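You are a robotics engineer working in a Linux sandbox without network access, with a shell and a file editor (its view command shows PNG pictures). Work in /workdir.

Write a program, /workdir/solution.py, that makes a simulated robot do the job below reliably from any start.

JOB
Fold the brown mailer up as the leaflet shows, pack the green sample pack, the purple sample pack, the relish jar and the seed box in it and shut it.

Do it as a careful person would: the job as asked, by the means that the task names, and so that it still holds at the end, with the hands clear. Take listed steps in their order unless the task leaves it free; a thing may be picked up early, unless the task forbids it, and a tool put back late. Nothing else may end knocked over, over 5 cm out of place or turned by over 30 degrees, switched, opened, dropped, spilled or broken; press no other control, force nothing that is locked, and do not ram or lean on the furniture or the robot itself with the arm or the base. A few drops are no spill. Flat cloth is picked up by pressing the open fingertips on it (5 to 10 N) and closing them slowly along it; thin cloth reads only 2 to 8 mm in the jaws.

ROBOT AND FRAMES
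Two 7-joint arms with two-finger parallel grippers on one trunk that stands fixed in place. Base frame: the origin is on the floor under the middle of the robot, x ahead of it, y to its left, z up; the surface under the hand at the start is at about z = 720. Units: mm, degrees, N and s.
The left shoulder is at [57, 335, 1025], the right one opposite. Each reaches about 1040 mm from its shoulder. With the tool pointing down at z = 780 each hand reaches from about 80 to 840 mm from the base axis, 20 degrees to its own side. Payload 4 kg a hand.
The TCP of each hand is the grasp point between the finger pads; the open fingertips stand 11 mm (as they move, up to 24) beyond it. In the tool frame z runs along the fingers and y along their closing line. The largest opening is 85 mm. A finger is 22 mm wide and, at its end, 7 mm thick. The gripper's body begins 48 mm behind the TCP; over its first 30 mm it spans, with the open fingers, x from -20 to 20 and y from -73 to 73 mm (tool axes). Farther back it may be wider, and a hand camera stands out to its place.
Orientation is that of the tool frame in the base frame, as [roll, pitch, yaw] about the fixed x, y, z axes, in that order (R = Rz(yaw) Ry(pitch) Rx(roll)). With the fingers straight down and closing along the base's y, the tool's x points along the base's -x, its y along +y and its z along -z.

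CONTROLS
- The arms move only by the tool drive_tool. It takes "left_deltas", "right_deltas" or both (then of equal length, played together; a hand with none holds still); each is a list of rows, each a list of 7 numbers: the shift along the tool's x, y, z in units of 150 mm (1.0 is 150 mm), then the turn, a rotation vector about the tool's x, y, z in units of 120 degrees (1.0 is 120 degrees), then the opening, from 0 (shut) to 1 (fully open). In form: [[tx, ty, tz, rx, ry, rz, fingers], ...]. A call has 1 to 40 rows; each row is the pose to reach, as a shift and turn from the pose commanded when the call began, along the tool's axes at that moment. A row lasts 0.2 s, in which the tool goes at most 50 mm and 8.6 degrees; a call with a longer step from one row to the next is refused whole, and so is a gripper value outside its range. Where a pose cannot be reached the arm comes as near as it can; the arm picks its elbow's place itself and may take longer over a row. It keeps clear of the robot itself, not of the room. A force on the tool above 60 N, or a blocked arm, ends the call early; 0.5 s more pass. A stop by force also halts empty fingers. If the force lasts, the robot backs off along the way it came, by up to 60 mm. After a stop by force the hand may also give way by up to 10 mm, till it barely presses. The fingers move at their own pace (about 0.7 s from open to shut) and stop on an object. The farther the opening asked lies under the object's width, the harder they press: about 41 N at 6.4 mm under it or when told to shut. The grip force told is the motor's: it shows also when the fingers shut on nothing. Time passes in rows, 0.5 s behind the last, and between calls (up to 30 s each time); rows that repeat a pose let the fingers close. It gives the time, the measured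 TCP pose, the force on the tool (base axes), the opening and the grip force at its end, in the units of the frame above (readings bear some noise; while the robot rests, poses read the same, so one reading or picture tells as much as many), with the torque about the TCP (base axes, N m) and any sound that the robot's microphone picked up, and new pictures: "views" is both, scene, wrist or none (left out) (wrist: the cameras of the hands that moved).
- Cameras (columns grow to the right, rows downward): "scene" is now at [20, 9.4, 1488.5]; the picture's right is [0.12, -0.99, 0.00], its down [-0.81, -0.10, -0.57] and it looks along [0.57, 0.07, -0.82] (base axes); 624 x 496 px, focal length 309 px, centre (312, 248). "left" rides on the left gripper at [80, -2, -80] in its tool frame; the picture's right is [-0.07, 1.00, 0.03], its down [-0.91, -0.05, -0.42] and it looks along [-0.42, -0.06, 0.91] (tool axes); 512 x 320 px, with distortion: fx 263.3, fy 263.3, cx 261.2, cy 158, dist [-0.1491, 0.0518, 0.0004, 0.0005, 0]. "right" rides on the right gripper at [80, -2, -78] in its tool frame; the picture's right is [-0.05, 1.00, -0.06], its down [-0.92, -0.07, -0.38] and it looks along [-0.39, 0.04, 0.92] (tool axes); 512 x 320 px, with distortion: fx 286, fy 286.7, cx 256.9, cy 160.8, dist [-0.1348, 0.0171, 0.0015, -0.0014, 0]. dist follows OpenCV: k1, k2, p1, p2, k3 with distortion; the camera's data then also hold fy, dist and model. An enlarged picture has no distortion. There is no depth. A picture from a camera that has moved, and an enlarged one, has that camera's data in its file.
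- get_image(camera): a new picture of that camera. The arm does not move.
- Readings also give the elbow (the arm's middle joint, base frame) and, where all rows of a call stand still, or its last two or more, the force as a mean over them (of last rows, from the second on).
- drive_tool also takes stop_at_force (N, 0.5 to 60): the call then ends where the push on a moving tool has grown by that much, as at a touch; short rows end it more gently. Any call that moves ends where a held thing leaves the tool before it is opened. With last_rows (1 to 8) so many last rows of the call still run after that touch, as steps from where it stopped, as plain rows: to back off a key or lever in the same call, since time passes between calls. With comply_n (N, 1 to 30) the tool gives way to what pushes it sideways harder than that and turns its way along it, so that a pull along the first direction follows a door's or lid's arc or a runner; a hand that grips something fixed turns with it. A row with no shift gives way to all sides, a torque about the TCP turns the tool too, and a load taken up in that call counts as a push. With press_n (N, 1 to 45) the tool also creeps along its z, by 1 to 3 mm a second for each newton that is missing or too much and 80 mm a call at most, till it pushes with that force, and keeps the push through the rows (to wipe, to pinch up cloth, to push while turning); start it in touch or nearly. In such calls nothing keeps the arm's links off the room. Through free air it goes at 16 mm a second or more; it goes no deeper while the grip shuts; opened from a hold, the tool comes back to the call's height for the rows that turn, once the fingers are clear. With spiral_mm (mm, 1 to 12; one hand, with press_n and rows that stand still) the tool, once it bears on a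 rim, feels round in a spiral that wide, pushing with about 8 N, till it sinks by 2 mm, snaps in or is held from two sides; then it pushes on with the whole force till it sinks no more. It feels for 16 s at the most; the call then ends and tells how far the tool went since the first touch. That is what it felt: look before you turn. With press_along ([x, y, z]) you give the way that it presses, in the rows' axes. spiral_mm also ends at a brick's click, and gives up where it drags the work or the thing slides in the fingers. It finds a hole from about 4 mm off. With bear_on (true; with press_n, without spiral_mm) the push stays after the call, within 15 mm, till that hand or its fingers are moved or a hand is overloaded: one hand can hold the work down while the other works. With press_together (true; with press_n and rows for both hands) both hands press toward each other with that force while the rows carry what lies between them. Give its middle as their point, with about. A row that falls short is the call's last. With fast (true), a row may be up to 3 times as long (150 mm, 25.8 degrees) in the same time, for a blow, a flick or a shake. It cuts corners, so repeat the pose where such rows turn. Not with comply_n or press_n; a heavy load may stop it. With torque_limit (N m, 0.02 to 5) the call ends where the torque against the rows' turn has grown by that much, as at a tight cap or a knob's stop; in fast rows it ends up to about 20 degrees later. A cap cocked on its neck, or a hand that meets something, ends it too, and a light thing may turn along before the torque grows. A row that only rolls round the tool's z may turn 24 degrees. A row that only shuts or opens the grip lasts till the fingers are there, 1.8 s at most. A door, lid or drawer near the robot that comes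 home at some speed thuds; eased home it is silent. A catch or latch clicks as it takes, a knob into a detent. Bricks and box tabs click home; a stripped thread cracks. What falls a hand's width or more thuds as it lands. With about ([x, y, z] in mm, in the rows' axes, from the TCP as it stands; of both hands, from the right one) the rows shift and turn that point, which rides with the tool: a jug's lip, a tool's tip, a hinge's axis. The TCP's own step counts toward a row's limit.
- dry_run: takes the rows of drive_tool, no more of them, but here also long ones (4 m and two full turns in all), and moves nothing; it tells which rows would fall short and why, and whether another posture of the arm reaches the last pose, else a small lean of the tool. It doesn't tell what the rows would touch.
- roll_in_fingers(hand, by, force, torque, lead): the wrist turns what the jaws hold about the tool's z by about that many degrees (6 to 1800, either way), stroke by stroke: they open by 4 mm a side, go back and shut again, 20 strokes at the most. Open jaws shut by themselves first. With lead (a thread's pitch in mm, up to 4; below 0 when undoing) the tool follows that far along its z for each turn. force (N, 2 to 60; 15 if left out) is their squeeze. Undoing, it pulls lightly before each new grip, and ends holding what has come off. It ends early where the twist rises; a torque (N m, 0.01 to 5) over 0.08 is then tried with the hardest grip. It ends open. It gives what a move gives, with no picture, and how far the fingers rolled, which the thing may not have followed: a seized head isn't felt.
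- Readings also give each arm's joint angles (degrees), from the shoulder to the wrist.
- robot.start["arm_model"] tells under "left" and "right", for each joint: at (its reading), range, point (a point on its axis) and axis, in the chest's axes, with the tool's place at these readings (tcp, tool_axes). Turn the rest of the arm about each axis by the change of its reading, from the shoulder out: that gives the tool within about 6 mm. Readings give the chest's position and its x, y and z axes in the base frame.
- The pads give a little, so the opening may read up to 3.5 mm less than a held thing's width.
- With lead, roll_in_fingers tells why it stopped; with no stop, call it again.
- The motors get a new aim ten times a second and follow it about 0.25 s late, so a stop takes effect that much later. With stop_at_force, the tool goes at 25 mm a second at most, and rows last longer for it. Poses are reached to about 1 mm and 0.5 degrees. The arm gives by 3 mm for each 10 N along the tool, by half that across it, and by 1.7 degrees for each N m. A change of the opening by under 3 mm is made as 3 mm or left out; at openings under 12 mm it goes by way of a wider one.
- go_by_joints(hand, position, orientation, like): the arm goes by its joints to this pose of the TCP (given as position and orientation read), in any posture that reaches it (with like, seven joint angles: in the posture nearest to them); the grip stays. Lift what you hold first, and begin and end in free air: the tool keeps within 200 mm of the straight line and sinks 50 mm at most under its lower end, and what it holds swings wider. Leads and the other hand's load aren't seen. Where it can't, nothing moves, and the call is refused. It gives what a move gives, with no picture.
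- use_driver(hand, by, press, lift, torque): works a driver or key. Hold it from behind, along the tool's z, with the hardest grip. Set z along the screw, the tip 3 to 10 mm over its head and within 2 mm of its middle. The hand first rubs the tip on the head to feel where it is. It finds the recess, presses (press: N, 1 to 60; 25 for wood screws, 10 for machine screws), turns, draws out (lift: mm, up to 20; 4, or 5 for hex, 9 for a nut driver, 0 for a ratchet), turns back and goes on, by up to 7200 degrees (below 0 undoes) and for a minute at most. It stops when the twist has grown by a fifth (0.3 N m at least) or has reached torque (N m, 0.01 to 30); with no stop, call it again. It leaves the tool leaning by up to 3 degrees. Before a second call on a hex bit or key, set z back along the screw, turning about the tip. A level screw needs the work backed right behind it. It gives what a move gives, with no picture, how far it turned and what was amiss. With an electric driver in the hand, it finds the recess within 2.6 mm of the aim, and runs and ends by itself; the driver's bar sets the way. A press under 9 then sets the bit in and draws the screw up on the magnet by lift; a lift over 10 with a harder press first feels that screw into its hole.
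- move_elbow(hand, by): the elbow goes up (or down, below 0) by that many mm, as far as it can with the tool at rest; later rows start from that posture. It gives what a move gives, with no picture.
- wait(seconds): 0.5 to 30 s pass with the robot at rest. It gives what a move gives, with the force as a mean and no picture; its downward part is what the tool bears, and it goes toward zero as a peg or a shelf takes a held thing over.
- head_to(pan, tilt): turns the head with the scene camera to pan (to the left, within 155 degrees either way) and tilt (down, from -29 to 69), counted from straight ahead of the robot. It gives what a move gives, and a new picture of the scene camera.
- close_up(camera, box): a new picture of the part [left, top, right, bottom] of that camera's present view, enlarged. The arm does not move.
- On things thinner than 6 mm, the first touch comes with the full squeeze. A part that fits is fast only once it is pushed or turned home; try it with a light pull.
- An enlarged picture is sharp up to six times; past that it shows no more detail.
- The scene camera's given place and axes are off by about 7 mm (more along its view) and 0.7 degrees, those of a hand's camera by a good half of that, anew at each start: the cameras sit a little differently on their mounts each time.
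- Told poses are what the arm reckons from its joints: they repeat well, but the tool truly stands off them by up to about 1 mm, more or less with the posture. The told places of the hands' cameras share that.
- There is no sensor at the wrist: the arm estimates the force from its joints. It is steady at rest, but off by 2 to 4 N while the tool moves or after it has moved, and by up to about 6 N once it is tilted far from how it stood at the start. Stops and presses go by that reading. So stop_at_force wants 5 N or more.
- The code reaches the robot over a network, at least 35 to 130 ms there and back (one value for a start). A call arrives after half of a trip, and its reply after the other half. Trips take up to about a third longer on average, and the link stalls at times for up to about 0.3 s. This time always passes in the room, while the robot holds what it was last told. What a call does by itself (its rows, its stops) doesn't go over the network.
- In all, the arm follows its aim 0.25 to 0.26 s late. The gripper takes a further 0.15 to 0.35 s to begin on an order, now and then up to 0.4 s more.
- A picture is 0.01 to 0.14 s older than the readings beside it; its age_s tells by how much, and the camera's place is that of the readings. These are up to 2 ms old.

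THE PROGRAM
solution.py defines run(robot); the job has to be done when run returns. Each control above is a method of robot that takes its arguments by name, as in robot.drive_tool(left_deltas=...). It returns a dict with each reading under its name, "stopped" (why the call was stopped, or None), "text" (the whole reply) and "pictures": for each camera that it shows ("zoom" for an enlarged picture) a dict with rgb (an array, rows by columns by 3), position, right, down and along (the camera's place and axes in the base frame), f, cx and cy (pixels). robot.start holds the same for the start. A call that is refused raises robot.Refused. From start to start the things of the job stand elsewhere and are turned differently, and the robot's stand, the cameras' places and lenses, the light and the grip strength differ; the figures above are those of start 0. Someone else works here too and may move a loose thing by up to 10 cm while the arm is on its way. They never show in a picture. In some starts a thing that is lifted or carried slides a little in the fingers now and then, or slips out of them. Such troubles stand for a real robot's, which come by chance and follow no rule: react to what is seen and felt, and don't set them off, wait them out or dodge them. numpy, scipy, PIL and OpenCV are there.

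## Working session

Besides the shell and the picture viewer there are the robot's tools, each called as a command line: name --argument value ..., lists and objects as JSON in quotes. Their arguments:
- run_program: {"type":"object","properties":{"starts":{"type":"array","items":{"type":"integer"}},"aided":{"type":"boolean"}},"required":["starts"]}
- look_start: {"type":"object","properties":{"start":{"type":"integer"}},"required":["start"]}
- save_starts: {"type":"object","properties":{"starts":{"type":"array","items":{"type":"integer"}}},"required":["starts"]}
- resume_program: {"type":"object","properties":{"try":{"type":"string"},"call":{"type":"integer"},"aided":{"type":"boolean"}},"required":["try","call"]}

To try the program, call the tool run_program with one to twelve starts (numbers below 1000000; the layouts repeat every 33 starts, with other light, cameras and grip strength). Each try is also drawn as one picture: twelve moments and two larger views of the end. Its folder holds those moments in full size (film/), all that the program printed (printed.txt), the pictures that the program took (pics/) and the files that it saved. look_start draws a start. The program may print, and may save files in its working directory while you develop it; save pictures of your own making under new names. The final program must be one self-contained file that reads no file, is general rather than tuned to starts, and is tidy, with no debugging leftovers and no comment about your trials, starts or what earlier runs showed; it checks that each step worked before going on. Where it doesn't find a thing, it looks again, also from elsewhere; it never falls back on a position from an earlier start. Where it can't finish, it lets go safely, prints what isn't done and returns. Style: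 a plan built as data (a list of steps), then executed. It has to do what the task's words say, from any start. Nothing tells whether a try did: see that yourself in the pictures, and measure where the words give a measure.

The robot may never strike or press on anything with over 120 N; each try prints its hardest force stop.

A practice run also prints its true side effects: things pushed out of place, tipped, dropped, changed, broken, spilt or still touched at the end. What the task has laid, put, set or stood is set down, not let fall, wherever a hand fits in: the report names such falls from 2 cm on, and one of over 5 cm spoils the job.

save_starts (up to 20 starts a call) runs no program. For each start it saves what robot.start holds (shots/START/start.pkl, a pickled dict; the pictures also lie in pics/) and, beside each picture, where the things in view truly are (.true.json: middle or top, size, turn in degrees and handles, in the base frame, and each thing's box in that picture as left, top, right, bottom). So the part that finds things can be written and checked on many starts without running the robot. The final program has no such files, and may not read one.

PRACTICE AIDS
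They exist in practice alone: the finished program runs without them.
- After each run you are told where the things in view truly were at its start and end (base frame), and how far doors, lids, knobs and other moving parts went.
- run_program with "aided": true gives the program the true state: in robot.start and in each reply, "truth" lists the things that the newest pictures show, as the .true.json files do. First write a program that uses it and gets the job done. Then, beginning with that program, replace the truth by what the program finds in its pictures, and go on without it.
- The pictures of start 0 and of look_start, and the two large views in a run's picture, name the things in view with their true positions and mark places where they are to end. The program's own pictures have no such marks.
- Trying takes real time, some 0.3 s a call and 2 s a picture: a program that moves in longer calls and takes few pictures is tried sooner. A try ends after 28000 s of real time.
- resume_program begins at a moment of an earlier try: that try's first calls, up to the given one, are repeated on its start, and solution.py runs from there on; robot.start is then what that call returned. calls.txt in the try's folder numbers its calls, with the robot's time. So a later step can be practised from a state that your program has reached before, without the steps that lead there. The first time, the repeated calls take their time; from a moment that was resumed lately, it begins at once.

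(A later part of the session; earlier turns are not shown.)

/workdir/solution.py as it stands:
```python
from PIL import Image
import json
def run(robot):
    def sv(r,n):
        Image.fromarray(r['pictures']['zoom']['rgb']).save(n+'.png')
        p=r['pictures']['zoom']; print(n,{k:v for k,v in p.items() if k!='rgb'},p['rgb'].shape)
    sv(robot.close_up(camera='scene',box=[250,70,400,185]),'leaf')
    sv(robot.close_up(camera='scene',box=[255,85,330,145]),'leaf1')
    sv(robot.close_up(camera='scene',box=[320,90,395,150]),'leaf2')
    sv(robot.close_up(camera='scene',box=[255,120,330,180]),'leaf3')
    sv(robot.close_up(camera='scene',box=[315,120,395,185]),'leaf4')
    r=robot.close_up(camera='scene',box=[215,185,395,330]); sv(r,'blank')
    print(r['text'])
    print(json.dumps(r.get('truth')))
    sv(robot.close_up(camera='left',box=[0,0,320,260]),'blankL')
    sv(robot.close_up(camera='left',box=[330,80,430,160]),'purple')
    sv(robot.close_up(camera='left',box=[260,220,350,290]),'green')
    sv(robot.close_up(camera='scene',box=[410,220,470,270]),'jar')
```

```bash
cd /workdir; cat > /tmp/a.py <<'E'
import json,pickle
for s in [28,61,94,127,160,12,45,78,2,35,68]:
    th={}
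    for c in ('scene','left','right'):
        for t in json.load(open(f'shots/{s}/pics/000_{c}.true.json'))['things']:
            k=(t['name'],tuple(t.get('centre',t.get('top'))))
            th[k]=t
    print(s,[(t['name'][:4],t['centre'],t['yaw'],t['size']) for t in th.values() if 'moves' not in t and 'centre' in t][:5])
    print('    ',sorted(t['name'][13:] for t in th.values() if 'moves' in t))
E
python3 /tmp/a.py; grep -n -A12 "^blank " runs/003_start0/printed.txt | cut -c1-300 | head -20
```

```text
28 [('brow', [509.0, -93.0, 714.0], -79.0, [196.0, 113.0, 3.0]), ('samp', [585.0, -382.0, 728.0], -132.0, [37.0, 73.0, 32.0]), ('samp', [687.0, 262.0, 728.0], -104.0, [37.0, 73.0, 32.0]), ('reli', [536.0, 328.0, 730.0], 13.0, [45.0, 45.0, 35.0]), ('seed', [736.0, -242.0, 722.0], -102.0, [39.0, 60.0, 19.0])]
     ['left back ear', 'left inner wall', 'left lid wing', 'left outer wall', 'left wall top', 'right back ear', 'right front ear', 'right inner wall', 'right outer wall', 'right wall top']
61 [('brow', [509.0, -93.0, 714.0], -79.0, [196.0, 113.0, 3.0]), ('samp', [585.0, -382.0, 728.0], -132.0, [37.0, 73.0, 32.0]), ('samp', [687.0, 262.0, 728.0], -104.0, [37.0, 73.0, 32.0]), ('reli', [536.0, 328.0, 730.0], 13.0, [45.0, 45.0, 35.0]), ('seed', [736.0, -242.0, 722.0], -102.0, [39.0, 60.0, 19.0])]
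     ['left back ear', 'left inner wall', 'left outer wall', 'left wall top', 'right back ear', 'right front ear', 'right inner wall', 'right outer wall', 'right wall top']
94 [('brow', [509.0, -93.0, 714.0], -79.0, [196.0, 113.0, 3.0]), ('samp', [585.0, -382.0, 728.0], -132.0, [37.0, 73.0, 32.0]), ('samp', [687.0, 262.0, 728.0], -104.0, [37.0, 73.0, 32.0]), ('reli', [536.0, 328.0, 730.0], 13.0, [45.0, 45.0, 35.0]), ('seed', [736.0, -242.0, 722.0], -102.0, [39.0, 60.0, 19.0])]
     ['left back ear', 'left inner wall', 'left lid wing', 'left outer wall', 'left wall top', 'right back ear', 'right front ear', 'right inner wall', 'right outer wall', 'right wall top']
127 [('brow', [509.0, -93.0, 714.0], -79.0, [196.0, 113.0, 3.0]), ('samp', [585.0, -382.0, 728.0], -132.0, [37.0, 73.0, 32.0]), ('samp', [687.0, 262.0, 728.0], -104.0, [37.0, 73.0, 32.0]), ('reli', [536.0, 328.0, 730.0], 13.0, [45.0, 45.0, 35.0]), ('seed', [736.0, -242.0, 722.0], -102.0, [39.0, 60.0, 19.0])]
     ['left back ear', 'left inner wall', 'left lid wing', 'left outer wall', 'left wall top', 'right front ear', 'right inner wall', 'right outer wall', 'right wall top']
160 [('brow', [509.0, -93.0, 714.0], -79.0, [196.0, 113.0, 3.0]), ('samp', [585.0, -382.0, 728.0], -132.0, [37.0, 73.0, 32.0]), ('samp', [687.0, 262.0, 728.0], -104.0, [37.0, 73.0, 32.0]), ('reli', [536.0, 328.0, 730.0], 13.0, [45.0, 45.0, 35.0]), ('seed', [736.0, -242.0, 722.0], -102.0, [39.0, 60.0, 19.0])]
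     ['left back ear', 'left inner wall', 'left outer wall', 'left wall top', 'right back ear', 'right front ear', 'right inner wall', 'right outer wall', 'right wall top']
12 [('brow', [524.0, -89.0, 713.0], -76.0, [196.0, 113.0, 3.0]), ('samp', [525.0, 320.0, 727.0], 164.0, [36.0, 73.0, 32.0]), ('samp', [684.0, 357.0, 727.0], -25.0, [36.0, 73.0, 32.0]), ('reli', [713.0, -218.0, 728.0], 84.0, [51.0, 51.0, 34.0]), ('seed', [388.0, -242.0, 720.0], -168.0, [37.0, 57.0, 18.0])]
     ['left back ear', 'left front ear', 'left inner wall', 'left lid wing', 'left outer wall', 'left wall top', 'right front ear', 'right inner wall', 'right outer wall', 'right wall top']
45 [('brow', [524.0, -89.0, 713.0], -76.0, [196.0, 113.0, 3.0]), ('samp', [525.0, 320.0, 727.0], 164.0, [36.0, 73.0, 32.0]), ('samp', [684.0, 357.0, 727.0], -25.0, [36.0, 73.0, 32.0]), ('reli', [713.0, -218.0, 728.0], 84.0, [51.0, 51.0, 34.0]), ('seed', [388.0, -242.0, 720.0], -168.0, [37.0, 57.0, 18.0])]
     ['back wall', 'front wall', 'left inner wall', 'left wall top', 'right back ear', 'right front ear', 'right inner wall', 'right lid wing', 'right outer wall', 'right wall top']
78 [('brow', [524.0, -89.0, 713.0], -76.0, [196.0, 113.0, 3.0]), ('samp', [525.0, 320.0, 727.0], 164.0, [36.0, 73.0, 32.0]), ('samp', [684.0, 357.0, 727.0], -25.0, [36.0, 73.0, 32.0]), ('reli', [713.0, -218.0, 728.0], 84.0, [51.0, 51.0, 34.0]), ('seed', [388.0, -242.0, 720.0], -168.0, [37.0, 57.0, 18.0])]
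     ['front wall', 'left back ear', 'left inner wall', 'left outer wall', 'left wall top', 'right back ear', 'right front ear', 'right inner wall', 'right outer wall', 'right wall top']
2 [('brow', [462.0, -13.0, 722.0], -110.0, [196.0, 113.0, 3.0]), ('samp', [705.0, -333.0, 738.0], -49.0, [35.0, 69.0, 35.0]), ('samp', [737.0, 140.0, 738.0], -112.0, [35.0, 69.0, 35.0]), ('reli', [702.0, 282.0, 738.0], -94.0, [46.0, 46.0, 35.0]), ('seed', [558.0, -293.0, 729.0], 107.0, [37.0, 57.0, 17.0])]
     ['back wall', 'front wall', 'left back ear', 'left front ear', 'left inner wall', 'left lid wing', 'left outer wall', 'left wall top', 'right back ear', 'right lid wing']
35 [('brow', [462.0, -13.0, 722.0], -110.0, [196.0, 113.0, 3.0]), ('samp', [705.0, -334.0, 738.0], -49.0, [35.0, 69.0, 35.0]), ('samp', [737.0, 140.0, 738.0], -112.0, [35.0, 69.0, 35.0]), ('reli', [702.0, 282.0, 738.0], -94.0, [46.0, 46.0, 35.0]), ('seed', [558.0, -294.0, 729.0], 107.0, [37.0, 57.0, 17.0])]
     ['left back ear', 'left front ear', 'left inner wall', 'left outer wall', 'left wall top', 'right back ear', 'right inner wall', 'right lid wing', 'right outer wall', 'right wall top']
68 [('brow', [462.0, -13.0, 722.0], -110.0, [196.0, 113.0, 3.0]), ('samp', [705.0, -334.0, 738.0], -49.0, [35.0, 69.0, 35.0]), ('samp', [737.0, 140.0, 738.0], -112.0, [35.0, 69.0, 35.0]), ('reli', [702.0, 282.0, 738.0], -94.0, [46.0, 46.0, 35.0]), ('seed', [558.0, -294.0, 729.0], 107.0, [37.0, 57.0, 17.0])]
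     ['back wall', 'left inner wall', 'left wall top', 'lid', 'right back ear', 'right front ear', 'right inner wall', 'right lid wing', 'right outer wall', 'right wall top']
6:blank {'position': array([  20. ,    9.4, 1488.5]), 'right': array([ 0.123 , -0.9924,  0.    ]), 'down': array([-0.8148, -0.101 , -0.5708]), 'along': array([ 0.5665,  0.0702, -0.8211]), 'f': 1057.4, 'cx': 335.9, 'cy': 215.5, 'age_s': 0.025} (496, 624, 3)
7-3.42 times; it has an f, cx and cy of its own
8-[{"name": "brown mailer", "centre": [546.0, 57.0, 721.0], "size": [196.0, 113.0, 3.0], "yaw": -19.0, "tilt": 0, "foot_top_z": [720.0, 723.0]}, {"name": "sample pack", "centre": [791.0, 355.0, 736.0], "size": [37.0, 74.0, 33.0], "yaw": -71.0, "tilt": 0, "foot_top_z": [720.0, 753.0]}, {"name": "brow
9-blankL {'position': array([ 456.4,  321.8, 1058.5]), 'right': array([ 0.0727,  0.997 , -0.029 ]), 'down': array([ 0.9051, -0.0537,  0.4218]), 'along': array([ 0.4189, -0.0569, -0.9063]), 'f': 289.4, 'cx': 323.8, 'cy': 194.4, 'age_s': 0.05} (320, 512, 3)
10-purple {'position': array([ 456.4,  321.8, 1058.5]), 'right': array([ 0.0727,  0.997 , -0.029 ]), 'down': array([ 0.9051, -0.0537,  0.4218]), 'along': array([ 0.4189, -0.0569, -0.9063]), 'f': 981.8, 'cx': -211.1, 'cy': 312.4, 'age_s': 0.033} (320, 512, 3)
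11-green {'position': array([ 456.4,  321.8, 1058.5]), 'right': array([ 0.0726,  0.997 , -0.029 ]), 'down': array([ 0.9051, -0.0537,  0.4218]), 'along': array([ 0.419 , -0.0569, -0.9063]), 'f': 1101.1, 'cx': 62.9, 'cy': -261.5, 'age_s': 0.039} (320, 512, 3)
12-jar {'position': array([  20. ,    9.4, 1488.5]), 'right': array([ 0.123 , -0.9924,  0.    ]), 'down': array([-0.8148, -0.101 , -0.5708]), 'along': array([ 0.5665,  0.0702, -0.8211]), 'f': 3066.6, 'cx': -957.8, 'cy': 277.8, 'age_s': 0.05} (496, 624, 3)
```

```bash
cd /workdir; cat > dev/core.py <<'E'
import math
import numpy as np
import cv2
from scipy.spatial.transform import Rotation

HANDS = ("left", "right")
X, Y, Z = np.eye(3)
FULL_OPENING = 85.0


def unit(v):
    v = np.asarray(v, float)
    return v / np.linalg.norm(v)


def turn(axis, degrees):
    return Rotation.from_rotvec(unit(axis) * math.radians(degrees)).as_matrix()


def frame(origin, axes=np.eye(3)):
    T = np.eye(4)
    T[:3, :3], T[:3, 3] = axes, origin
    return T


def apply(T, points):
    return np.asarray(points, float) @ T[:3, :3].T + T[:3, 3]


def tip_reach(opening):
    """How far the fingertips stand beyond the TCP at this opening."""
    return -33.0 + math.sqrt(57.0 ** 2 - (opening / 2 - 6.2) ** 2)


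def tool_axes(along, camera_side):
    z = unit(along)
    x = unit(np.asarray(camera_side, float) - z * np.dot(camera_side, z))
    return np.column_stack([x, np.cross(z, x), z])


def blend(A, B, t):
    spin = Rotation.from_matrix(A[:3, :3].T @ B[:3, :3]).as_rotvec()
    return frame(A[:3, 3] + t * (B[:3, 3] - A[:3, 3]), A[:3, :3] @ Rotation.from_rotvec(t * spin).as_matrix())


def gap(A, B):
    """Distance and angle between two poses."""
    return (np.linalg.norm(B[:3, 3] - A[:3, 3]),
            math.degrees(Rotation.from_matrix(A[:3, :3].T @ B[:3, :3]).magnitude()))


class Rig:
    """The robot, driven through absolute tool poses."""

    def __init__(self, robot):
        self.robot, self.reading = robot, robot.start
        self.aim = {h: self.pose(h) for h in HANDS}
        self.jaws = {h: self.reading[h + "_opening"] for h in HANDS}

    def pose(self, hand):
        axes = Rotation.from_euler("xyz", self.reading[hand + "_orientation"], degrees=True).as_matrix()
        return frame(self.reading[hand + "_position"], axes)

    def force(self, hand):
        return np.array(self.reading[hand + "_ft_force"])

    def call(self, control, **arguments):
        reply = getattr(self.robot, control)(**arguments)
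        self.reading = {**self.reading, **reply}
        return reply

    def drive(self, paths, step=40.0, spin=8.0, jaws=None, **options):
        """Leads each hand through its list of poses, in step with the other. Returns why it stopped, if it did."""
        self.jaws.update(jaws or {})
        count = max(len(p) for p in paths.values())
        paths = {h: [self.aim[h]] + list(p) + [p[-1]] * (count - len(p)) for h, p in paths.items()}
        rows = {h: [] for h in paths}
        for i in range(count):
            gaps = [gap(p[i], p[i + 1]) for p in paths.values()]
            n = max(1, math.ceil(max(max(d / step, a / spin) for d, a in gaps) - 1e-6))
            for h, p in paths.items():
                rows[h] += [blend(p[i], p[i + 1], (k + 1) / n) for k in range(n)]
        for first in range(0, len(next(iter(rows.values()))), 40):
            deltas = {}
            for h in rows:
                back = np.linalg.inv(self.aim[h])
                deltas[h + "_deltas"] = [
                    [*map(float, D[:3, 3] / 150), *map(float, Rotation.from_matrix(D[:3, :3]).as_rotvec(degrees=True) / 120),
                     float(np.clip(self.jaws[h] / FULL_OPENING, 0, 1))]
                    for D in (back @ T for T in rows[h][first:first + 40])]
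            stopped = self.call("drive_tool", **deltas, **options)["stopped"]
            for h in rows:
                self.aim[h] = self.pose(h) if stopped else rows[h][first:first + 40][-1]
            if stopped:
                return stopped
        return None
E
cat > dev/dbg.py <<'E'

# ---- development helpers
from PIL import Image
import time as _time
np.set_printoptions(precision=1, suppress=True, linewidth=200)
def tr(rig, name):
    for t in rig.reading.get('truth', []):
        if t['name'] == name: return t
def true_frame(rig):
    m = tr(rig, 'brown mailer')
    return frame([m['centre'][0], m['centre'][1], m['foot_top_z'][0]], turn(Z, m['yaw']))
AB={'left':'L','right':'R','back':'b','front':'f','wall':'W','ear':'E','outer':'o','inner':'i','top':'t','lid':'lid','wing':'Wg','tuck':'tuck','flap':''}
def angles(rig):
    m = tr(rig, 'brown mailer')
    s = f"M{m['centre']} y{m['yaw']} t{m['tilt']} " if m else ''
    return s + ' '.join(sorted(''.join(AB[w] for w in t['name'].split()[2:]) + f"={t['now']:.0f}" for t in rig.reading.get('truth', []) if 'moves' in t and t['name'].startswith('brown') and abs(t['now'])>0.4))
def log(rig, tag, M=np.eye(4), hands=HANDS):
    Mi = np.linalg.inv(M); s = f"[{rig.reading['time']:.0f}] {tag}: "
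    for h in hands:
        P = Mi @ rig.pose(h); A = Mi @ rig.aim[h]
        tip = P[:3, 3] + P[:3, 2] * tip_reach(rig.reading[h + '_opening'])
        s += f"{h[0]} tip{tip} err{P[:3,3]-A[:3,3]} F{Mi[:3,:3] @ rig.force(h)} o{rig.reading[h+'_opening']} | "
    ex=[l for l in rig.reading['text'].split('\n') if not l.startswith(('time','left_','right_','chest','head'))]
    print(s + angles(rig), ex or '')
_n=[0]
def snap(rig, name, M, cam='scene', half=230, at=(0,50,30)):
    p = rig.reading.get('pics0',{}).get(cam) or rig.robot.start['pictures'].get(cam)
    if p is None or cam!='scene':
        p = rig.call('get_image',camera=cam)['pictures'][cam]
        rig.reading['pics0']={**rig.reading.get('pics0',{}),cam:p}
    if cam=='scene':
        d = apply(M, at) - p['position']; z = d @ p['along']
        u, v = p['cx'] + p['f'] * (d @ p['right']) / z, p['cy'] + p['f'] * (d @ p['down']) / z
        w = half * p['f'] / z
        p = rig.call('close_up', camera=cam, box=[int(u - w), int(v - .8 * w), int(u + w), int(v + .8 * w)])['pictures']['zoom']
    _n[0]+=1
    Image.fromarray(p['rgb']).save(f's{_n[0]:02d}_{name}.png')
def tp(M, tip, along=(0,0,-1), cam=(0,-1,0), opening=0, at=(0,0,0)):
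    R = tool_axes(along, cam)
    return M @ frame(np.array(tip, float) - R @ (np.array(at,float) + Z*tip_reach(opening)), R)
def lean(ax, ay):
    """finger direction when the hand's top leans ax degrees toward +x and ay toward +y"""
    return unit([-math.tan(math.radians(ax)), -math.tan(math.radians(ay)), -1])
E
cat > dev/mont.py <<'E'
import sys,glob,os
from PIL import Image,ImageDraw
d=sys.argv[1] if len(sys.argv)>1 and sys.argv[1]!='-' else sorted(glob.glob('/workdir/runs/*'),key=os.path.getmtime)[-1]
pat=sys.argv[2] if len(sys.argv)>2 else 's[0-9]*.png'
cols=int(sys.argv[3]) if len(sys.argv)>3 else 3
W=int(sys.argv[4]) if len(sys.argv)>4 else 480
fs=sorted(glob.glob(d+'/'+pat))
H=int(W*496/624)
cols=min(cols,len(fs))
o=Image.new('RGB',(cols*W,-(-len(fs)//cols)*H))
for i,f in enumerate(fs):
    m=Image.open(f).convert('RGB'); k=min(W/m.width,H/m.height); m=m.resize((int(m.width*k),int(m.height*k)),Image.LANCZOS)
    m=m.point(lambda v:int(255*(v/255)**0.75))
    ImageDraw.Draw(m).text((3,3),os.path.basename(f),fill=(255,255,0))
    o.paste(m,((i%cols)*W,(i//cols)*H))
o.save('/tmp/m.png'); print(d,len(fs))
E
cat > dev/e1.py <<'E'
def run(robot):
    g = Rig(robot); M = true_frame(g)
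    log(g,'start',M)
    L=lambda p:tp(M,p,lean(-30,0))
    g.drive({'left':[L((-50,0,60))],'right':[tp(M,(55,-135,60))]},jaws={'left':0,'right':0}); log(g,'above',M)
    g.drive({'left':[L((-50,0,20))],'right':[tp(M,(55,-135,10))]}); log(g,'above',M)
    print(g.reading['text'])
    g.drive({'right':[tp(M,(55,-135,-8))]},step=1,stop_at_force=6); log(g,'touch',M)
    print(g.reading['text'])
    g.drive({'right':[tp(M,(55,-135,5))]}); log(g,'up',M)
    for z in (3,2,1,0,-1,-2,-1,0,1,2):
        g.drive({'right':[tp(M,(55,-135,z))]}); log(g,f'z{z}',M,['right'])
    for z in (10,8,7,6,5,4,3,2,1):
        g.drive({'left':[L((-50,0,z))]}); log(g,f'z{z}',M,['left'])
    snap(g,'a',M)
    g.drive({'right':[tp(M,(55,-135,1))]})
    for y in (-128,-127,-126,-125,-124):
        g.drive({'right':[tp(M,(55,y,1))]}); log(g,f'y{y}',M,['right'])
    snap(g,'b',M,'right');snap(g,'b',M,'left')
E
cat > b.sh <<'E'
#!/bin/bash
cd /workdir; cat dev/core.py dev/dbg.py "$@" > solution.py; python3 -m py_compile solution.py
E
chmod +x b.sh; ./b.sh dev/e1.py
```

```text
(no output)
```

run_program --starts '[2]' --aided true

```text
start 2: the program ran to its end; ended at 29 s after 32 calls; force stops 0; side effects: sample box is still touched; sample box front is still touched; picture: runs/005_start2/film.png
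truly, at the start (base frame, mm): brown mailer middle [462.0, -13.0, 722.0], turned -110.0 degrees; sample pack middle [705.0, -333.0, 738.0], turned -49.0 degrees; brown mailer inside top [466.0, -14.0, 723.0], turned -110.0 degrees; sample pack middle [737.0, 140.0, 738.0], turned -112.0 degrees; relish jar middle [702.0, 282.0, 738.0], turned -94.0 degrees; seed box middle [558.0, -293.0, 729.0], turned 107.0 degrees; brown mailer left inner wall middle [527.0, 168.0, 722.0], turned to 0.0 degrees (shut 90.0, open 0.0); brown mailer left wall top middle [516.0, 138.0, 722.0], turned to 0.0 degrees (shut 90.0, open 0.0); brown mailer left outer wall middle [505.0, 107.0, 722.0], turned to -0.0 degrees (shut 90.0, open 0.0); brown mailer left back ear middle [582.0, 72.0, 722.0], turned to 0.0 degrees (shut 90.0, open 0.0); brown mailer left front ear middle [423.0, 128.0, 722.0], turned to -0.0 degrees (shut 90.0, open 0.0); brown mailer left lid wing middle [659.0, 32.0, 722.0], turned to 0.0 degrees (shut 90.0, open 0.0); brown mailer right back ear middle [501.0, -154.0, 722.0], turned to 0.0 degrees (shut 90.0, open 0.0); brown mailer right lid wing middle [586.0, -172.0, 722.0], turned to 0.0 degrees (shut 90.0, open 0.0); brown mailer back wall middle [543.0, -42.0, 722.0], turned to -0.0 degrees (shut 90.0, open 0.0); brown mailer front wall middle [382.0, 16.0, 722.0], turned to 0.0 degrees (shut 90.0, open 0.0)
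truly, at the end (base frame, mm): brown mailer middle [462.0, -13.0, 722.0], turned -110.0 degrees; sample pack middle [705.0, -333.0, 738.0], turned -49.0 degrees; brown mailer inside top [466.0, -14.0, 723.0], turned -110.0 degrees; sample pack middle [737.0, 140.0, 738.0], turned -112.0 degrees; relish jar middle [702.0, 282.0, 738.0], turned -94.0 degrees; seed box middle [558.0, -293.0, 729.0], turned 107.0 degrees; brown mailer left outer wall middle [506.0, 107.0, 722.0], turned to 0.0 degrees (shut 90.0, open 0.0); brown mailer front wall middle [382.0, 16.0, 722.0], turned to 0.0 degrees (shut 90.0, open 0.0); brown mailer right front ear middle [343.0, -97.0, 722.0], turned to -0.0 degrees (shut 90.0, open 0.0); brown mailer left wall top middle [517.0, 137.0, 722.0], turned to -0.0 degrees (shut 90.0, open 0.0); brown mailer left back ear middle [582.0, 71.0, 722.0], turned to 0.0 degrees (shut 90.0, open 0.0); brown mailer left front ear middle [424.0, 128.0, 722.0], turned to -0.0 degrees (shut 90.0, open 0.0); brown mailer back wall middle [543.0, -42.0, 722.0], turned to -0.0 degrees (shut 90.0, open 0.0); brown mailer left inner wall middle [527.0, 167.0, 722.0], turned to -0.0 degrees (shut 90.0, open 0.0); brown mailer right outer wall middle [419.0, -133.0, 722.0], turned to 0.0 degrees (shut 90.0, open 0.0); brown mailer right wall top middle [408.0, -163.0, 722.0], turned to -0.0 degrees (shut 90.0, open 0.0)
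truly, parts that move: brown mailer left inner wall turns from 90 (shut) to 0 (open) degrees: 0 at the start, 0 to 0 on the way, -0 at the end; brown mailer left wall top turns from 90 (shut) to 0 (open) degrees: 0 at the start, 0 to 0 on the way, -0 at the end; brown mailer left outer wall turns from 90 (shut) to 0 (open) degrees: -0 at the start, -0 to -0 on the way, 0 at the end; brown mailer left back ear turns from 90 (shut) to 0 (open) degrees: 0 at the start, 0 to 0 on the way, 0 at the end; brown mailer left front ear turns from 90 (shut) to 0 (open) degrees: -0 at the start, -0 to -0 on the way, -0 at the end; brown mailer left lid wing turns from 90 (shut) to 0 (open) degrees: 0 at the start, 0 to 0 on the way, 0 at the end; brown mailer right back ear turns from 90 (shut) to 0 (open) degrees: 0 at the start, 0 to 0 on the way, 0 at the end; brown mailer right lid wing turns from 90 (shut) to 0 (open) degrees: 0 at the start, 0 to 0 on the way, 0 at the end
] err[ 0.6  0.1 -0.3] F[0.8 3.3 1.7] o0.0 | M[462.0, -13.0, 722.0] y-110.0 t0  ["left joints allow a turn about the tool's z of: [40.0, -360.0]"]
[18] z8: l tip[-49.3  -0.3   7.7] err[ 0.8 -0.3 -0.3] F[1.  3.8 0.6] o0.0 | M[462.0, -13.0, 722.0] y-110.0 t0  ["left joints allow a turn about the tool's z of: [40.0, -360.0]"]
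[18] z7: l tip[-49.4  -0.5   6.3] err[ 0.6 -0.5 -0.7] F[0.6 2.7 0.2] o0.0 | M[462.0, -13.0, 722.0] y-110.0 t0  ["left joints allow a turn about the tool's z of: [40.0, -360.0]"]
[19] z6: l tip[-49.1  -0.5   5.6] err[ 0.9 -0.6 -0.4] F[0.4 3.1 1.1] o0.0 | M[462.0, -13.0, 722.0] y-110.0 t0  ["left joints allow a turn about the tool's z of: [40.0, -360.0]"]
[20] z5: l tip[-49.6   0.3   5.3] err[0.4 0.3 0.3] F[1.1 2.8 2.2] o0.0 | M[463.0, -13.0, 722.0] y-110.0 t0  ["left joints allow a turn about the tool's z of: [40.0, -360.0]"]
[21] z4: l tip[-49.6   0.2   5. ] err[0.5 0.2 1. ] F[0.9 2.2 4.5] o0.0 | M[462.0, -13.0, 722.0] y-110.0 t0  ["left joints allow a turn about the tool's z of: [40.0, -360.0]"]
[22] z3: l tip[-49.6   0.2   4.9] err[0.5 0.2 1.9] F[0.9 2.3 5. ] o0.0 | M[462.0, -13.0, 722.0] y-110.0 t0  ["left joints allow a turn about the tool's z of: [40.0, -360.0]"]
[23] z2: l tip[-49.5   0.2   4.8] err[0.5 0.2 2.8] F[0.6 1.8 6.7] o0.0 | M[462.0, -13.0, 722.0] y-110.0 t0  ["left joints allow a turn about the tool's z of: [40.0, -360.0]"]
[24] z1: l tip[-49.4   0.4   4.5] err[0.6 0.4 3.5] F[0.4 1.3 8.6] o0.0 | M[462.0, -13.0, 722.0] y-110.0 t0  ["left joints allow a turn about the tool's z of: [40.0, -360.0]"]
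[25] y-128: r tip[  55.  -127.9    0.8] err[-0.1 -0.  -0.2] F[-0.4 -2.5  1.7] o0.0 | M[462.0, -13.0, 722.0] y-110.0 t0  ["right joints allow a turn about the tool's z of: [350.0, -130.0]"]
[26] y-127: r tip[  54.9 -127.1    1.3] err[-0.2 -0.2  0.3] F[-1.3 -2.6  1.3] o0.0 | M[462.0, -13.0, 722.0] y-110.0 t0  ["right joints allow a turn about the tool's z of: [350.0, -130.0]"]
[27] y-126: r tip[  54.6 -126.4    0.8] err[-0.5 -0.6 -0.2] F[-1.4 -2.9  1.6] o0.0 | M[462.0, -13.0, 722.0] y-110.0 t0  ["right joints allow a turn about the tool's z of: [350.0, -130.0]"]
[28] y-125: r tip[  54.1 -125.4    1.1] err[-1.  -0.6  0.1] F[-1.9 -2.2  1.1] o0.0 | M[462.0, -13.0, 722.0] y-110.0 t0  ["right joints allow a turn about the tool's z of: [350.0, -130.0]"]
[29] y-124: r tip[  55.2 -124.2    0.8] err[ 0.2 -0.3 -0.2] F[-1.5 -1.7  2.3] o0.0 | M[462.0, -13.0, 722.0] y-110.0 t0  ["right joints allow a turn about the tool's z of: [350.0, -130.0]"]
```

```bash
cd /workdir; cat > p.sh <<'E'
#!/bin/bash
d=$(ls -dt /workdir/runs/* | head -1); echo $d; cat $d/printed.txt; tail -1 $d/calls.txt; python3 /workdir/dev/mont.py $d "${1:-s[0-9]*.png}" ${2:-3} ${3:-480} 2>/dev/null
E
chmod +x p.sh; ./p.sh
```

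```text
/workdir/runs/005_start2
[0] start: l tip[-176.2   -0.4  271.7] err[0. 0. 0.] F[0. 0. 0.] o85.1 | r tip[232.8 138.9 304.6] err[0. 0. 0.] F[0. 0. 0.] o85.1 | M[462.0, -13.0, 722.0] y-110.0 t0  
[3] above: l tip[-49.5   0.1  59.7] err[ 0.5  0.1 -0.3] F[-0.7  1.9  2.4] o0.0 | r tip[  54.6 -135.3   60.1] err[-0.4 -0.3  0.1] F[-1.3 -1.2  1.9] o0.0 | M[462.0, -13.0, 722.0] y-110.0 t0  ["left joints allow a turn about the tool's z of: [40.0, -360.0]", "right joints allow a turn about the tool's z of: [350.0, -130.0]"]
[4] above: l tip[-49.5   0.2  19.5] err[ 0.6  0.2 -0.5] F[-0.2  0.8  1.5] o0.0 | r tip[  55.2 -135.6    9.4] err[ 0.3 -0.5 -0.6] F[ 0.1 -1.4  1.2] o0.0 | M[462.0, -13.0, 722.0] y-110.0 t0  ["left joints allow a turn about the tool's z of: [40.0, -360.0]", "right joints allow a turn about the tool's z of: [350.0, -130.0]"]
time: 3.8
left_position: [483.1, 44.5, 760.0]
left_orientation: [-150.1, 0.1, 159.9]
left_ft_force: [0.8, -0.1, 1.5]
left_torque: [0.07, 0.17, 0.06]
left_opening: 0.0
left_finger_force: 26.7
left_joint angles: [-13.9, 66.0, -54.5, 95.1, 30.0, 38.5, 158.8]
left_elbow: [429.1, 430.0, 1201.0]
right_position: [315.8, -18.6, 753.1]
right_orientation: [179.9, -0.3, 159.9]
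right_ft_force: [-1.3, 0.4, 1.2]
right_torque: [0.15, -0.13, -0.05]
right_opening: 0.0
right_finger_force: 27.6
right_joint angles: [22.2, 49.0, -42.0, 113.9, 53.3, 38.7, 60.8]
right_elbow: [354.0, -217.0, 1304.0]
left joints allow a turn about the tool's z of: [40.0, -360.0]
right joints allow a turn about the tool's z of: [350.0, -130.0]
chest position: [0.1, -0.0, 1024.8]
chest axes: [[1.0, 0.0, 0.0], [0.0, 1.0, 0.0], [0.0, 0.0, 1.0]]
head pan, tilt: [-4.7, 54.9]
[7] touch: l tip[-49.7   0.1  19.8] err[ 0.3  0.1 -0.2] F[0.  0.9 1.7] o0.0 | r tip[  55.1 -135.     0.7] err[0. 0. 0.] F[-0.  -0.8  2.1] o0.0 | M[462.0, -13.0, 722.0] y-110.0 t0  ["right joints allow a turn about the tool's z of: [350.0, -130.0]", "stopped in row 13 (right hand): the force on the tool changed by as much as was asked; the commanded pose now lies on the row's line, as far along as the tool got"]
time: 7.0
left_position: [483.1, 44.8, 760.3]
left_orientation: [-150.1, 0.1, 159.9]
left_ft_force: [0.8, -0.3, 1.7]
left_torque: [0.17, 0.21, 0.03]
left_opening: 0.0
left_finger_force: 25.9
left_joint angles: [-13.9, 65.9, -54.4, 95.2, 30.0, 38.5, 158.7]
left_elbow: [429.0, 429.0, 1201.8]
right_position: [316.3, -18.7, 744.4]
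right_orientation: [179.8, -0.2, 159.9]
right_ft_force: [-0.7, 0.3, 2.1]
right_torque: [-0.01, 0.05, -0.02]
right_opening: 0.0
right_finger_force: 27.3
right_joint angles: [22.5, 50.2, -41.6, 114.2, 55.4, 38.0, 59.1]
right_elbow: [359.1, -213.9, 1298.1]
right joints allow a turn about the tool's z of: [350.0, -130.0]
chest position: [0.1, -0.0, 1024.8]
chest axes: [[1.0, 0.0, 0.0], [0.0, 1.0, 0.0], [0.0, 0.0, 1.0]]
head pan, tilt: [-4.7, 54.9]
stopped in row 13 (right hand): the force on the tool changed by as much as was asked; the commanded pose now lies on the row's line, as far along as the tool got
[8] up: l tip[-49.6   0.1  19.7] err[ 0.4  0.1 -0.3] F[0.1 0.9 1.7] o0.0 | r tip[  54.4 -135.4    5.2] err[-0.6 -0.6  0.2] F[-0.7 -0.7  1.6] o0.0 | M[462.0, -13.0, 722.0] y-110.0 t0  ["right joints allow a turn about the tool's z of: [350.0, -130.0]"]
[9] z3: r tip[  54.4 -135.7    3. ] err[-0.8 -0.8  0. ] F[-0.7 -0.7  2.1] o0.0 | M[462.0, -13.0, 722.0] y-110.0 t0  ["right joints allow a turn about the tool's z of: [350.0, -130.0]"]
[10] z2: r tip[  54.3 -135.9    1.8] err[-0.8 -1.1 -0.2] F[-1.3 -0.4  1.9] o0.0 | M[462.0, -13.0, 722.0] y-110.0 t0  ["right joints allow a turn about the tool's z of: [350.0, -130.0]"]
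[10] z1: r tip[  54.5 -135.7    0.9] err[-0.5 -0.9 -0.1] F[-0.5 -0.7  1. ] o0.0 | M[462.0, -13.0, 722.0] y-110.0 t0  ["right joints allow a turn about the tool's z of: [350.0, -130.0]"]
[11] z0: r tip[  54.3 -135.5    0.8] err[-0.7 -0.6  0.8] F[-0.2 -0.5  2.5] o0.0 | M[462.0, -13.0, 722.0] y-110.0 t0  ["right joints allow a turn about the tool's z of: [350.0, -130.0]"]
[12] z-1: r tip[  54.3 -135.4    0.8] err[-0.8 -0.5  1.8] F[ 0.4 -0.8  5.6] o0.0 | M[462.0, -13.0, 722.0] y-110.0 t0  ["right joints allow a turn about the tool's z of: [350.0, -130.0]"]
[13] z-2: r tip[  54.3 -135.4    0.7] err[-0.8 -0.5  2.7] F[-0.6 -1.1  7.6] o0.0 | M[462.0, -13.0, 722.0] y-110.0 t0  ["right joints allow a turn about the tool's z of: [350.0, -130.0]"]
[14] z-1: r tip[  54.3 -135.4    0.8] err[-0.8 -0.5  1.8] F[ 0.5 -0.7  5.9] o0.0 | M[462.0, -13.0, 722.0] y-110.0 t0  ["right joints allow a turn about the tool's z of: [350.0, -130.0]"]
[14] z0: r tip[  54.4 -135.5    0.8] err[-0.6 -0.6  0.8] F[-1.7 -0.9  3.3] o0.0 | M[462.0, -13.0, 722.0] y-110.0 t0  ["right joints allow a turn about the tool's z of: [350.0, -130.0]"]
[15] z1: r tip[  54.8 -135.5    0.8] err[-0.3 -0.7 -0.2] F[-1.2 -1.4  1.2] o0.0 | M[462.0, -13.0, 722.0] y-110.0 t0  ["right joints allow a turn about the tool's z of: [350.0, -130.0]"]
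[16] z2: r tip[  54.5 -135.5    1.7] err[-0.6 -0.7 -0.3] F[-1.2 -1.8  1.6] o0.0 | M[462.0, -13.0, 722.0] y-110.0 t0  ["right joints allow a turn about the tool's z of: [350.0, -130.0]"]
[17] z10: l tip[-49.4   0.    9.7] err[ 0.6  0.1 -0.3] F[0.8 3.3 1.7] o0.0 | M[462.0, -13.0, 722.0] y-110.0 t0  ["left joints allow a turn about the tool's z of: [40.0, -360.0]"]
[18] z8: l tip[-49.3  -0.3   7.7] err[ 0.8 -0.3 -0.3] F[1.  3.8 0.6] o0.0 | M[462.0, -13.0, 722.0] y-110.0 t0  ["left joints allow a turn about the tool's z of: [40.0, -360.0]"]
[18] z7: l tip[-49.4  -0.5   6.3] err[ 0.6 -0.5 -0.7] F[0.6 2.7 0.2] o0.0 | M[462.0, -13.0, 722.0] y-110.0 t0  ["left joints allow a turn about the tool's z of: [40.0, -360.0]"]
[19] z6: l tip[-49.1  -0.5   5.6] err[ 0.9 -0.6 -0.4] F[0.4 3.1 1.1] o0.0 | M[462.0, -13.0, 722.0] y-110.0 t0  ["left joints allow a turn about the tool's z of: [40.0, -360.0]"]
[20] z5: l tip[-49.6   0.3   5.3] err[0.4 0.3 0.3] F[1.1 2.8 2.2] o0.0 | M[463.0, -13.0, 722.0] y-110.0 t0  ["left joints allow a turn about the tool's z of: [40.0, -360.0]"]
[21] z4: l tip[-49.6   0.2   5. ] err[0.5 0.2 1. ] F[0.9 2.2 4.5] o0.0 | M[462.0, -13.0, 722.0] y-110.0 t0  ["left joints allow a turn about the tool's z of: [40.0, -360.0]"]
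[22] z3: l tip[-49.6   0.2   4.9] err[0.5 0.2 1.9] F[0.9 2.3 5. ] o0.0 | M[462.0, -13.0, 722.0] y-110.0 t0  ["left joints allow a turn about the tool's z of: [40.0, -360.0]"]
[23] z2: l tip[-49.5   0.2   4.8] err[0.5 0.2 2.8] F[0.6 1.8 6.7] o0.0 | M[462.0, -13.0, 722.0] y-110.0 t0  ["left joints allow a turn about the tool's z of: [40.0, -360.0]"]
[24] z1: l tip[-49.4   0.4   4.5] err[0.6 0.4 3.5] F[0.4 1.3 8.6] o0.0 | M[462.0, -13.0, 722.0] y-110.0 t0  ["left joints allow a turn about the tool's z of: [40.0, -360.0]"]
[25] y-128: r tip[  55.  -127.9    0.8] err[-0.1 -0.  -0.2] F[-0.4 -2.5  1.7] o0.0 | M[462.0, -13.0, 722.0] y-110.0 t0  ["right joints allow a turn about the tool's z of: [350.0, -130.0]"]
[26] y-127: r tip[  54.9 -127.1    1.3] err[-0.2 -0.2  0.3] F[-1.3 -2.6  1.3] o0.0 | M[462.0, -13.0, 722.0] y-110.0 t0  ["right joints allow a turn about the tool's z of: [350.0, -130.0]"]
[27] y-126: r tip[  54.6 -126.4    0.8] err[-0.5 -0.6 -0.2] F[-1.4 -2.9  1.6] o0.0 | M[462.0, -13.0, 722.0] y-110.0 t0  ["right joints allow a turn about the tool's z of: [350.0, -130.0]"]
[28] y-125: r tip[  54.1 -125.4    1.1] err[-1.  -0.6  0.1] F[-1.9 -2.2  1.1] o0.0 | M[462.0, -13.0, 722.0] y-110.0 t0  ["right joints allow a turn about the tool's z of: [350.0, -130.0]"]
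[29] y-124: r tip[  55.2 -124.2    0.8] err[ 0.2 -0.3 -0.2] F[-1.5 -1.7  2.3] o0.0 | M[462.0, -13.0, 722.0] y-110.0 t0  ["right joints allow a turn about the tool's z of: [350.0, -130.0]"]
32 29.0 s get_image
/workdir/runs/005_start2 3
```

View /tmp/m.png

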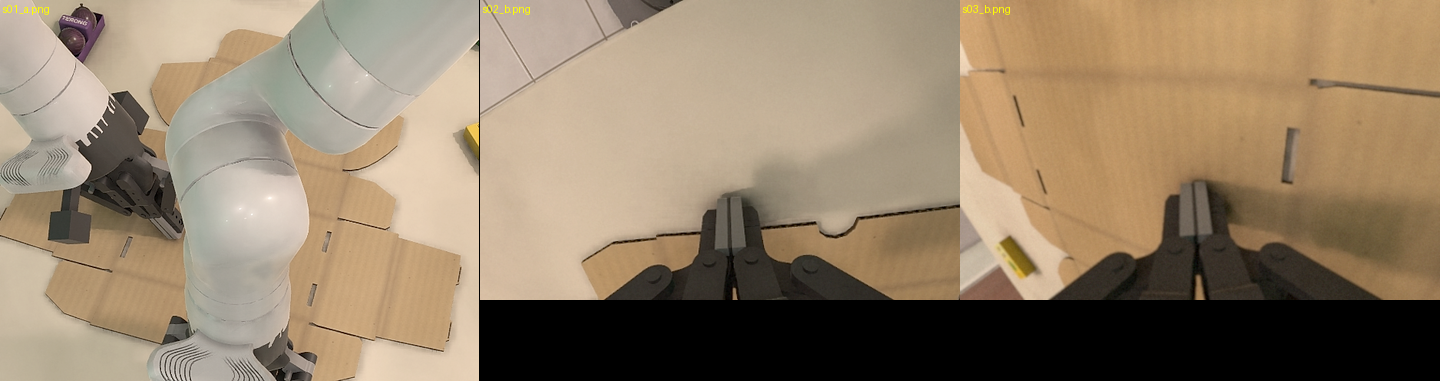

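```bash
cd /workdir; python3 - <<'E'
s=open('dev/dbg.py').read()
s=s.replace("""    ex=[l for l in rig.reading['text'].split('\\n') if not l.startswith(('time','left_','right_','chest','head'))]
    print(s + angles(rig), ex or '')""","""    ex=[l[:110] for l in rig.reading['text'].split('\\n') if not l.startswith(('time','left_','right_','chest','head')) and 'joints allow a turn' not in l and 'times; it has' not in l and l]
    out(s + angles(rig), ex or '')""")
s=s.replace("def tr(rig","def out(*a):\n    with open('log.txt','a') as f: print(*a,file=f)\ndef tr(rig",1)
s=s.replace("""f"M{m['centre']} y{m['yaw']} t{m['tilt']} \"""","""f"M{m['centre'][0]:.0f},{m['centre'][1]:.0f},{m['centre'][2]:.0f} y{m['yaw']:.0f} t{m['tilt']} \"""")
open('dev/dbg.py','w').write(s)
E
sed -i 's#cat $d/printed.txt#cat $d/log.txt#' p.sh
cat > dev/e2.py <<'E'
def run(robot):
    g = Rig(robot)
    p = robot.start['pictures']['scene']
    P = np.array([520., -60, 1000])
    v = unit(P - p['position'])
    side = unit(np.cross(Z, v))
    def shot(name, plane):
        T = g.pose('right')
        d = apply(T,(0,0,-90)) - p['position']; z = d @ p['along']
        u, vv = p['cx'] + p['f'] * (d @ p['right']) / z, p['cy'] + p['f'] * (d @ p['down']) / z
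        w = 150 * p['f'] / z
        q = g.call('close_up', camera='scene', box=[int(u - w), int(vv - .8 * w), int(u + w), int(vv + .8 * w)])['pictures']['zoom']
        a, b = np.meshgrid(np.arange(40,-230,-1/3), np.arange(-110,110,1/3))
        pts = np.stack([b*(plane=='x'), b*(plane=='y'), a], -1)
        d = apply(T, pts) - q['position']; z = d @ q['along']
        im = cv2.remap(q['rgb'], (q['cx'] + q['f'] * (d @ q['right']) / z).astype('f4'), (q['cy'] + q['f'] * (d @ q['down']) / z).astype('f4'), cv2.INTER_CUBIC)
        im=(255*(im/255)**.6).astype('u1')
        for k in range(-220,41,20):
            cv2.line(im,((40-k)*3,0),((40-k)*3,660),(0,160,255),1); cv2.putText(im,str(k),((40-k)*3,650),0,.4,(255,0,0))
        for k in range(-100,101,20):
            cv2.line(im,(0,(k+110)*3),(810,(k+110)*3),(0,160,255),1); cv2.putText(im,str(k),(0,(k+110)*3),0,.4,(255,0,0))
        Image.fromarray(im).save(name+'.png')
    T=g.aim['left'].copy(); T[1,3]+=200
    g.drive({'left':[T]})
    R=tool_axes(side,-v)
    g.drive({'right':[frame(P+side*50,R)]}); log(g,'a'); shot('s1','y')
    g.drive({'right':[g.aim['right']]},jaws={'right':0}); shot('s2','y')
    g.drive({'right':[frame(P+side*50,R@turn(Z,90))]}); log(g,'a'); shot('s3','x')
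    g.drive({'right':[frame(P+side*50,R@turn(Z,180))]},jaws={'right':30}); log(g,'a'); shot('s4','y')
E
./b.sh dev/e2.py
```

```text
(no output)
```

run_program --starts '[2]'

```text
start 2: the program ran to its end; ended at 14 s after 9 calls; force stops 0; side effects: none; picture: runs/006_start2/film.png
truly, at the start (base frame, mm): brown mailer middle [462.0, -13.0, 722.0], turned -110.0 degrees; sample pack middle [705.0, -333.0, 738.0], turned -49.0 degrees; brown mailer inside top [466.0, -14.0, 723.0], turned -110.0 degrees; sample pack middle [737.0, 140.0, 738.0], turned -112.0 degrees; relish jar middle [702.0, 282.0, 738.0], turned -94.0 degrees; seed box middle [558.0, -293.0, 729.0], turned 107.0 degrees; brown mailer left inner wall middle [527.0, 168.0, 722.0], turned to 0.0 degrees (shut 90.0, open 0.0); brown mailer left wall top middle [516.0, 138.0, 722.0], turned to 0.0 degrees (shut 90.0, open 0.0); brown mailer left outer wall middle [505.0, 107.0, 722.0], turned to -0.0 degrees (shut 90.0, open 0.0); brown mailer left back ear middle [582.0, 72.0, 722.0], turned to 0.0 degrees (shut 90.0, open 0.0); brown mailer left front ear middle [423.0, 128.0, 722.0], turned to -0.0 degrees (shut 90.0, open 0.0); brown mailer left lid wing middle [659.0, 32.0, 722.0], turned to 0.0 degrees (shut 90.0, open 0.0); brown mailer right back ear middle [501.0, -154.0, 722.0], turned to 0.0 degrees (shut 90.0, open 0.0); brown mailer right lid wing middle [586.0, -172.0, 722.0], turned to 0.0 degrees (shut 90.0, open 0.0); brown mailer back wall middle [543.0, -42.0, 722.0], turned to -0.0 degrees (shut 90.0, open 0.0); brown mailer front wall middle [382.0, 16.0, 722.0], turned to 0.0 degrees (shut 90.0, open 0.0)
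truly, at the end (base frame, mm): brown mailer middle [462.0, -13.0, 722.0], turned -110.0 degrees; sample pack middle [705.0, -333.0, 738.0], turned -49.0 degrees; brown mailer inside top [466.0, -14.0, 723.0], turned -110.0 degrees; sample pack middle [737.0, 140.0, 738.0], turned -112.0 degrees; relish jar middle [702.0, 282.0, 738.0], turned -94.0 degrees; seed box middle [558.0, -293.0, 729.0], turned 107.0 degrees; brown mailer back wall middle [543.0, -42.0, 722.0], turned to -0.0 degrees (shut 90.0, open 0.0); brown mailer left back ear middle [582.0, 72.0, 722.0], turned to 0.0 degrees (shut 90.0, open 0.0); brown mailer lid middle [621.0, -70.0, 722.0], turned to -0.0 degrees (shut 90.0, open 0.0); brown mailer left outer wall middle [505.0, 107.0, 722.0], turned to -0.0 degrees (shut 90.0, open 0.0); brown mailer left lid wing middle [659.0, 32.0, 722.0], turned to 0.0 degrees (shut 90.0, open 0.0); brown mailer front wall middle [382.0, 16.0, 722.0], turned to 0.0 degrees (shut 90.0, open 0.0); brown mailer right back ear middle [501.0, -154.0, 722.0], turned to 0.0 degrees (shut 90.0, open 0.0); brown mailer left wall top middle [516.0, 138.0, 722.0], turned to 0.0 degrees (shut 90.0, open 0.0); brown mailer right outer wall middle [419.0, -133.0, 722.0], turned to -0.0 degrees (shut 90.0, open 0.0); brown mailer left front ear middle [423.0, 128.0, 722.0], turned to -0.0 degrees (shut 90.0, open 0.0)
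truly, parts that move: brown mailer left inner wall turns from 90 (shut) to 0 (open) degrees: 0 at the start, 0 to 0 on the way, 0 at the end; brown mailer left wall top turns from 90 (shut) to 0 (open) degrees: 0 at the start, 0 to 0 on the way, 0 at the end; brown mailer left outer wall turns from 90 (shut) to 0 (open) degrees: -0 at the start, -0 to -0 on the way, -0 at the end; brown mailer left back ear turns from 90 (shut) to 0 (open) degrees: 0 at the start, 0 to 0 on the way, 0 at the end; brown mailer left front ear turns from 90 (shut) to 0 (open) degrees: -0 at the start, -0 to -0 on the way, -0 at the end; brown mailer left lid wing turns from 90 (shut) to 0 (open) degrees: 0 at the start, 0 to 0 on the way, 0 at the end; brown mailer right back ear turns from 90 (shut) to 0 (open) degrees: 0 at the start, 0 to 0 on the way, 0 at the end; brown mailer right lid wing turns from 90 (shut) to 0 (open) degrees: 0 at the start, 0 to 0 on the way, 0 at the end
```

```bash
cd /workdir; ./p.sh 's[0-9]*.png' 2 810
```

```text
/workdir/runs/006_start2
[5] a: l tip[521.8 352.5 991.8] err[-0.1 -0.2  0.1] F[-0.2 -1.1 -0.5] o85.1 | r tip[ 526.9    0.2 1000.7] err[ 0.4 -0.3  0.7] F[ 3.3  0.3 -2.3] o85.1 |  
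[11] a: l tip[521.9 352.5 991.8] err[ 0.  -0.2  0.1] F[-0.1 -1.2 -0.6] o85.1 | r tip[ 527.8   12.9 1000. ] err[-0.  -0.3 -0.1] F[ 2.3  1.1 -1.4] o0.0 |  
[14] a: l tip[521.9 352.6 991.8] err[ 0.  -0.1  0.1] F[ 0.5 -1.  -0.4] o85.1 | r tip[ 527.9   13.1 1000.1] err[-0.   0.2  0.1] F[ 1.8 -0.6 -1.4] o30.1 |  
9 14.2 s close_up
/workdir/runs/006_start2 4
```

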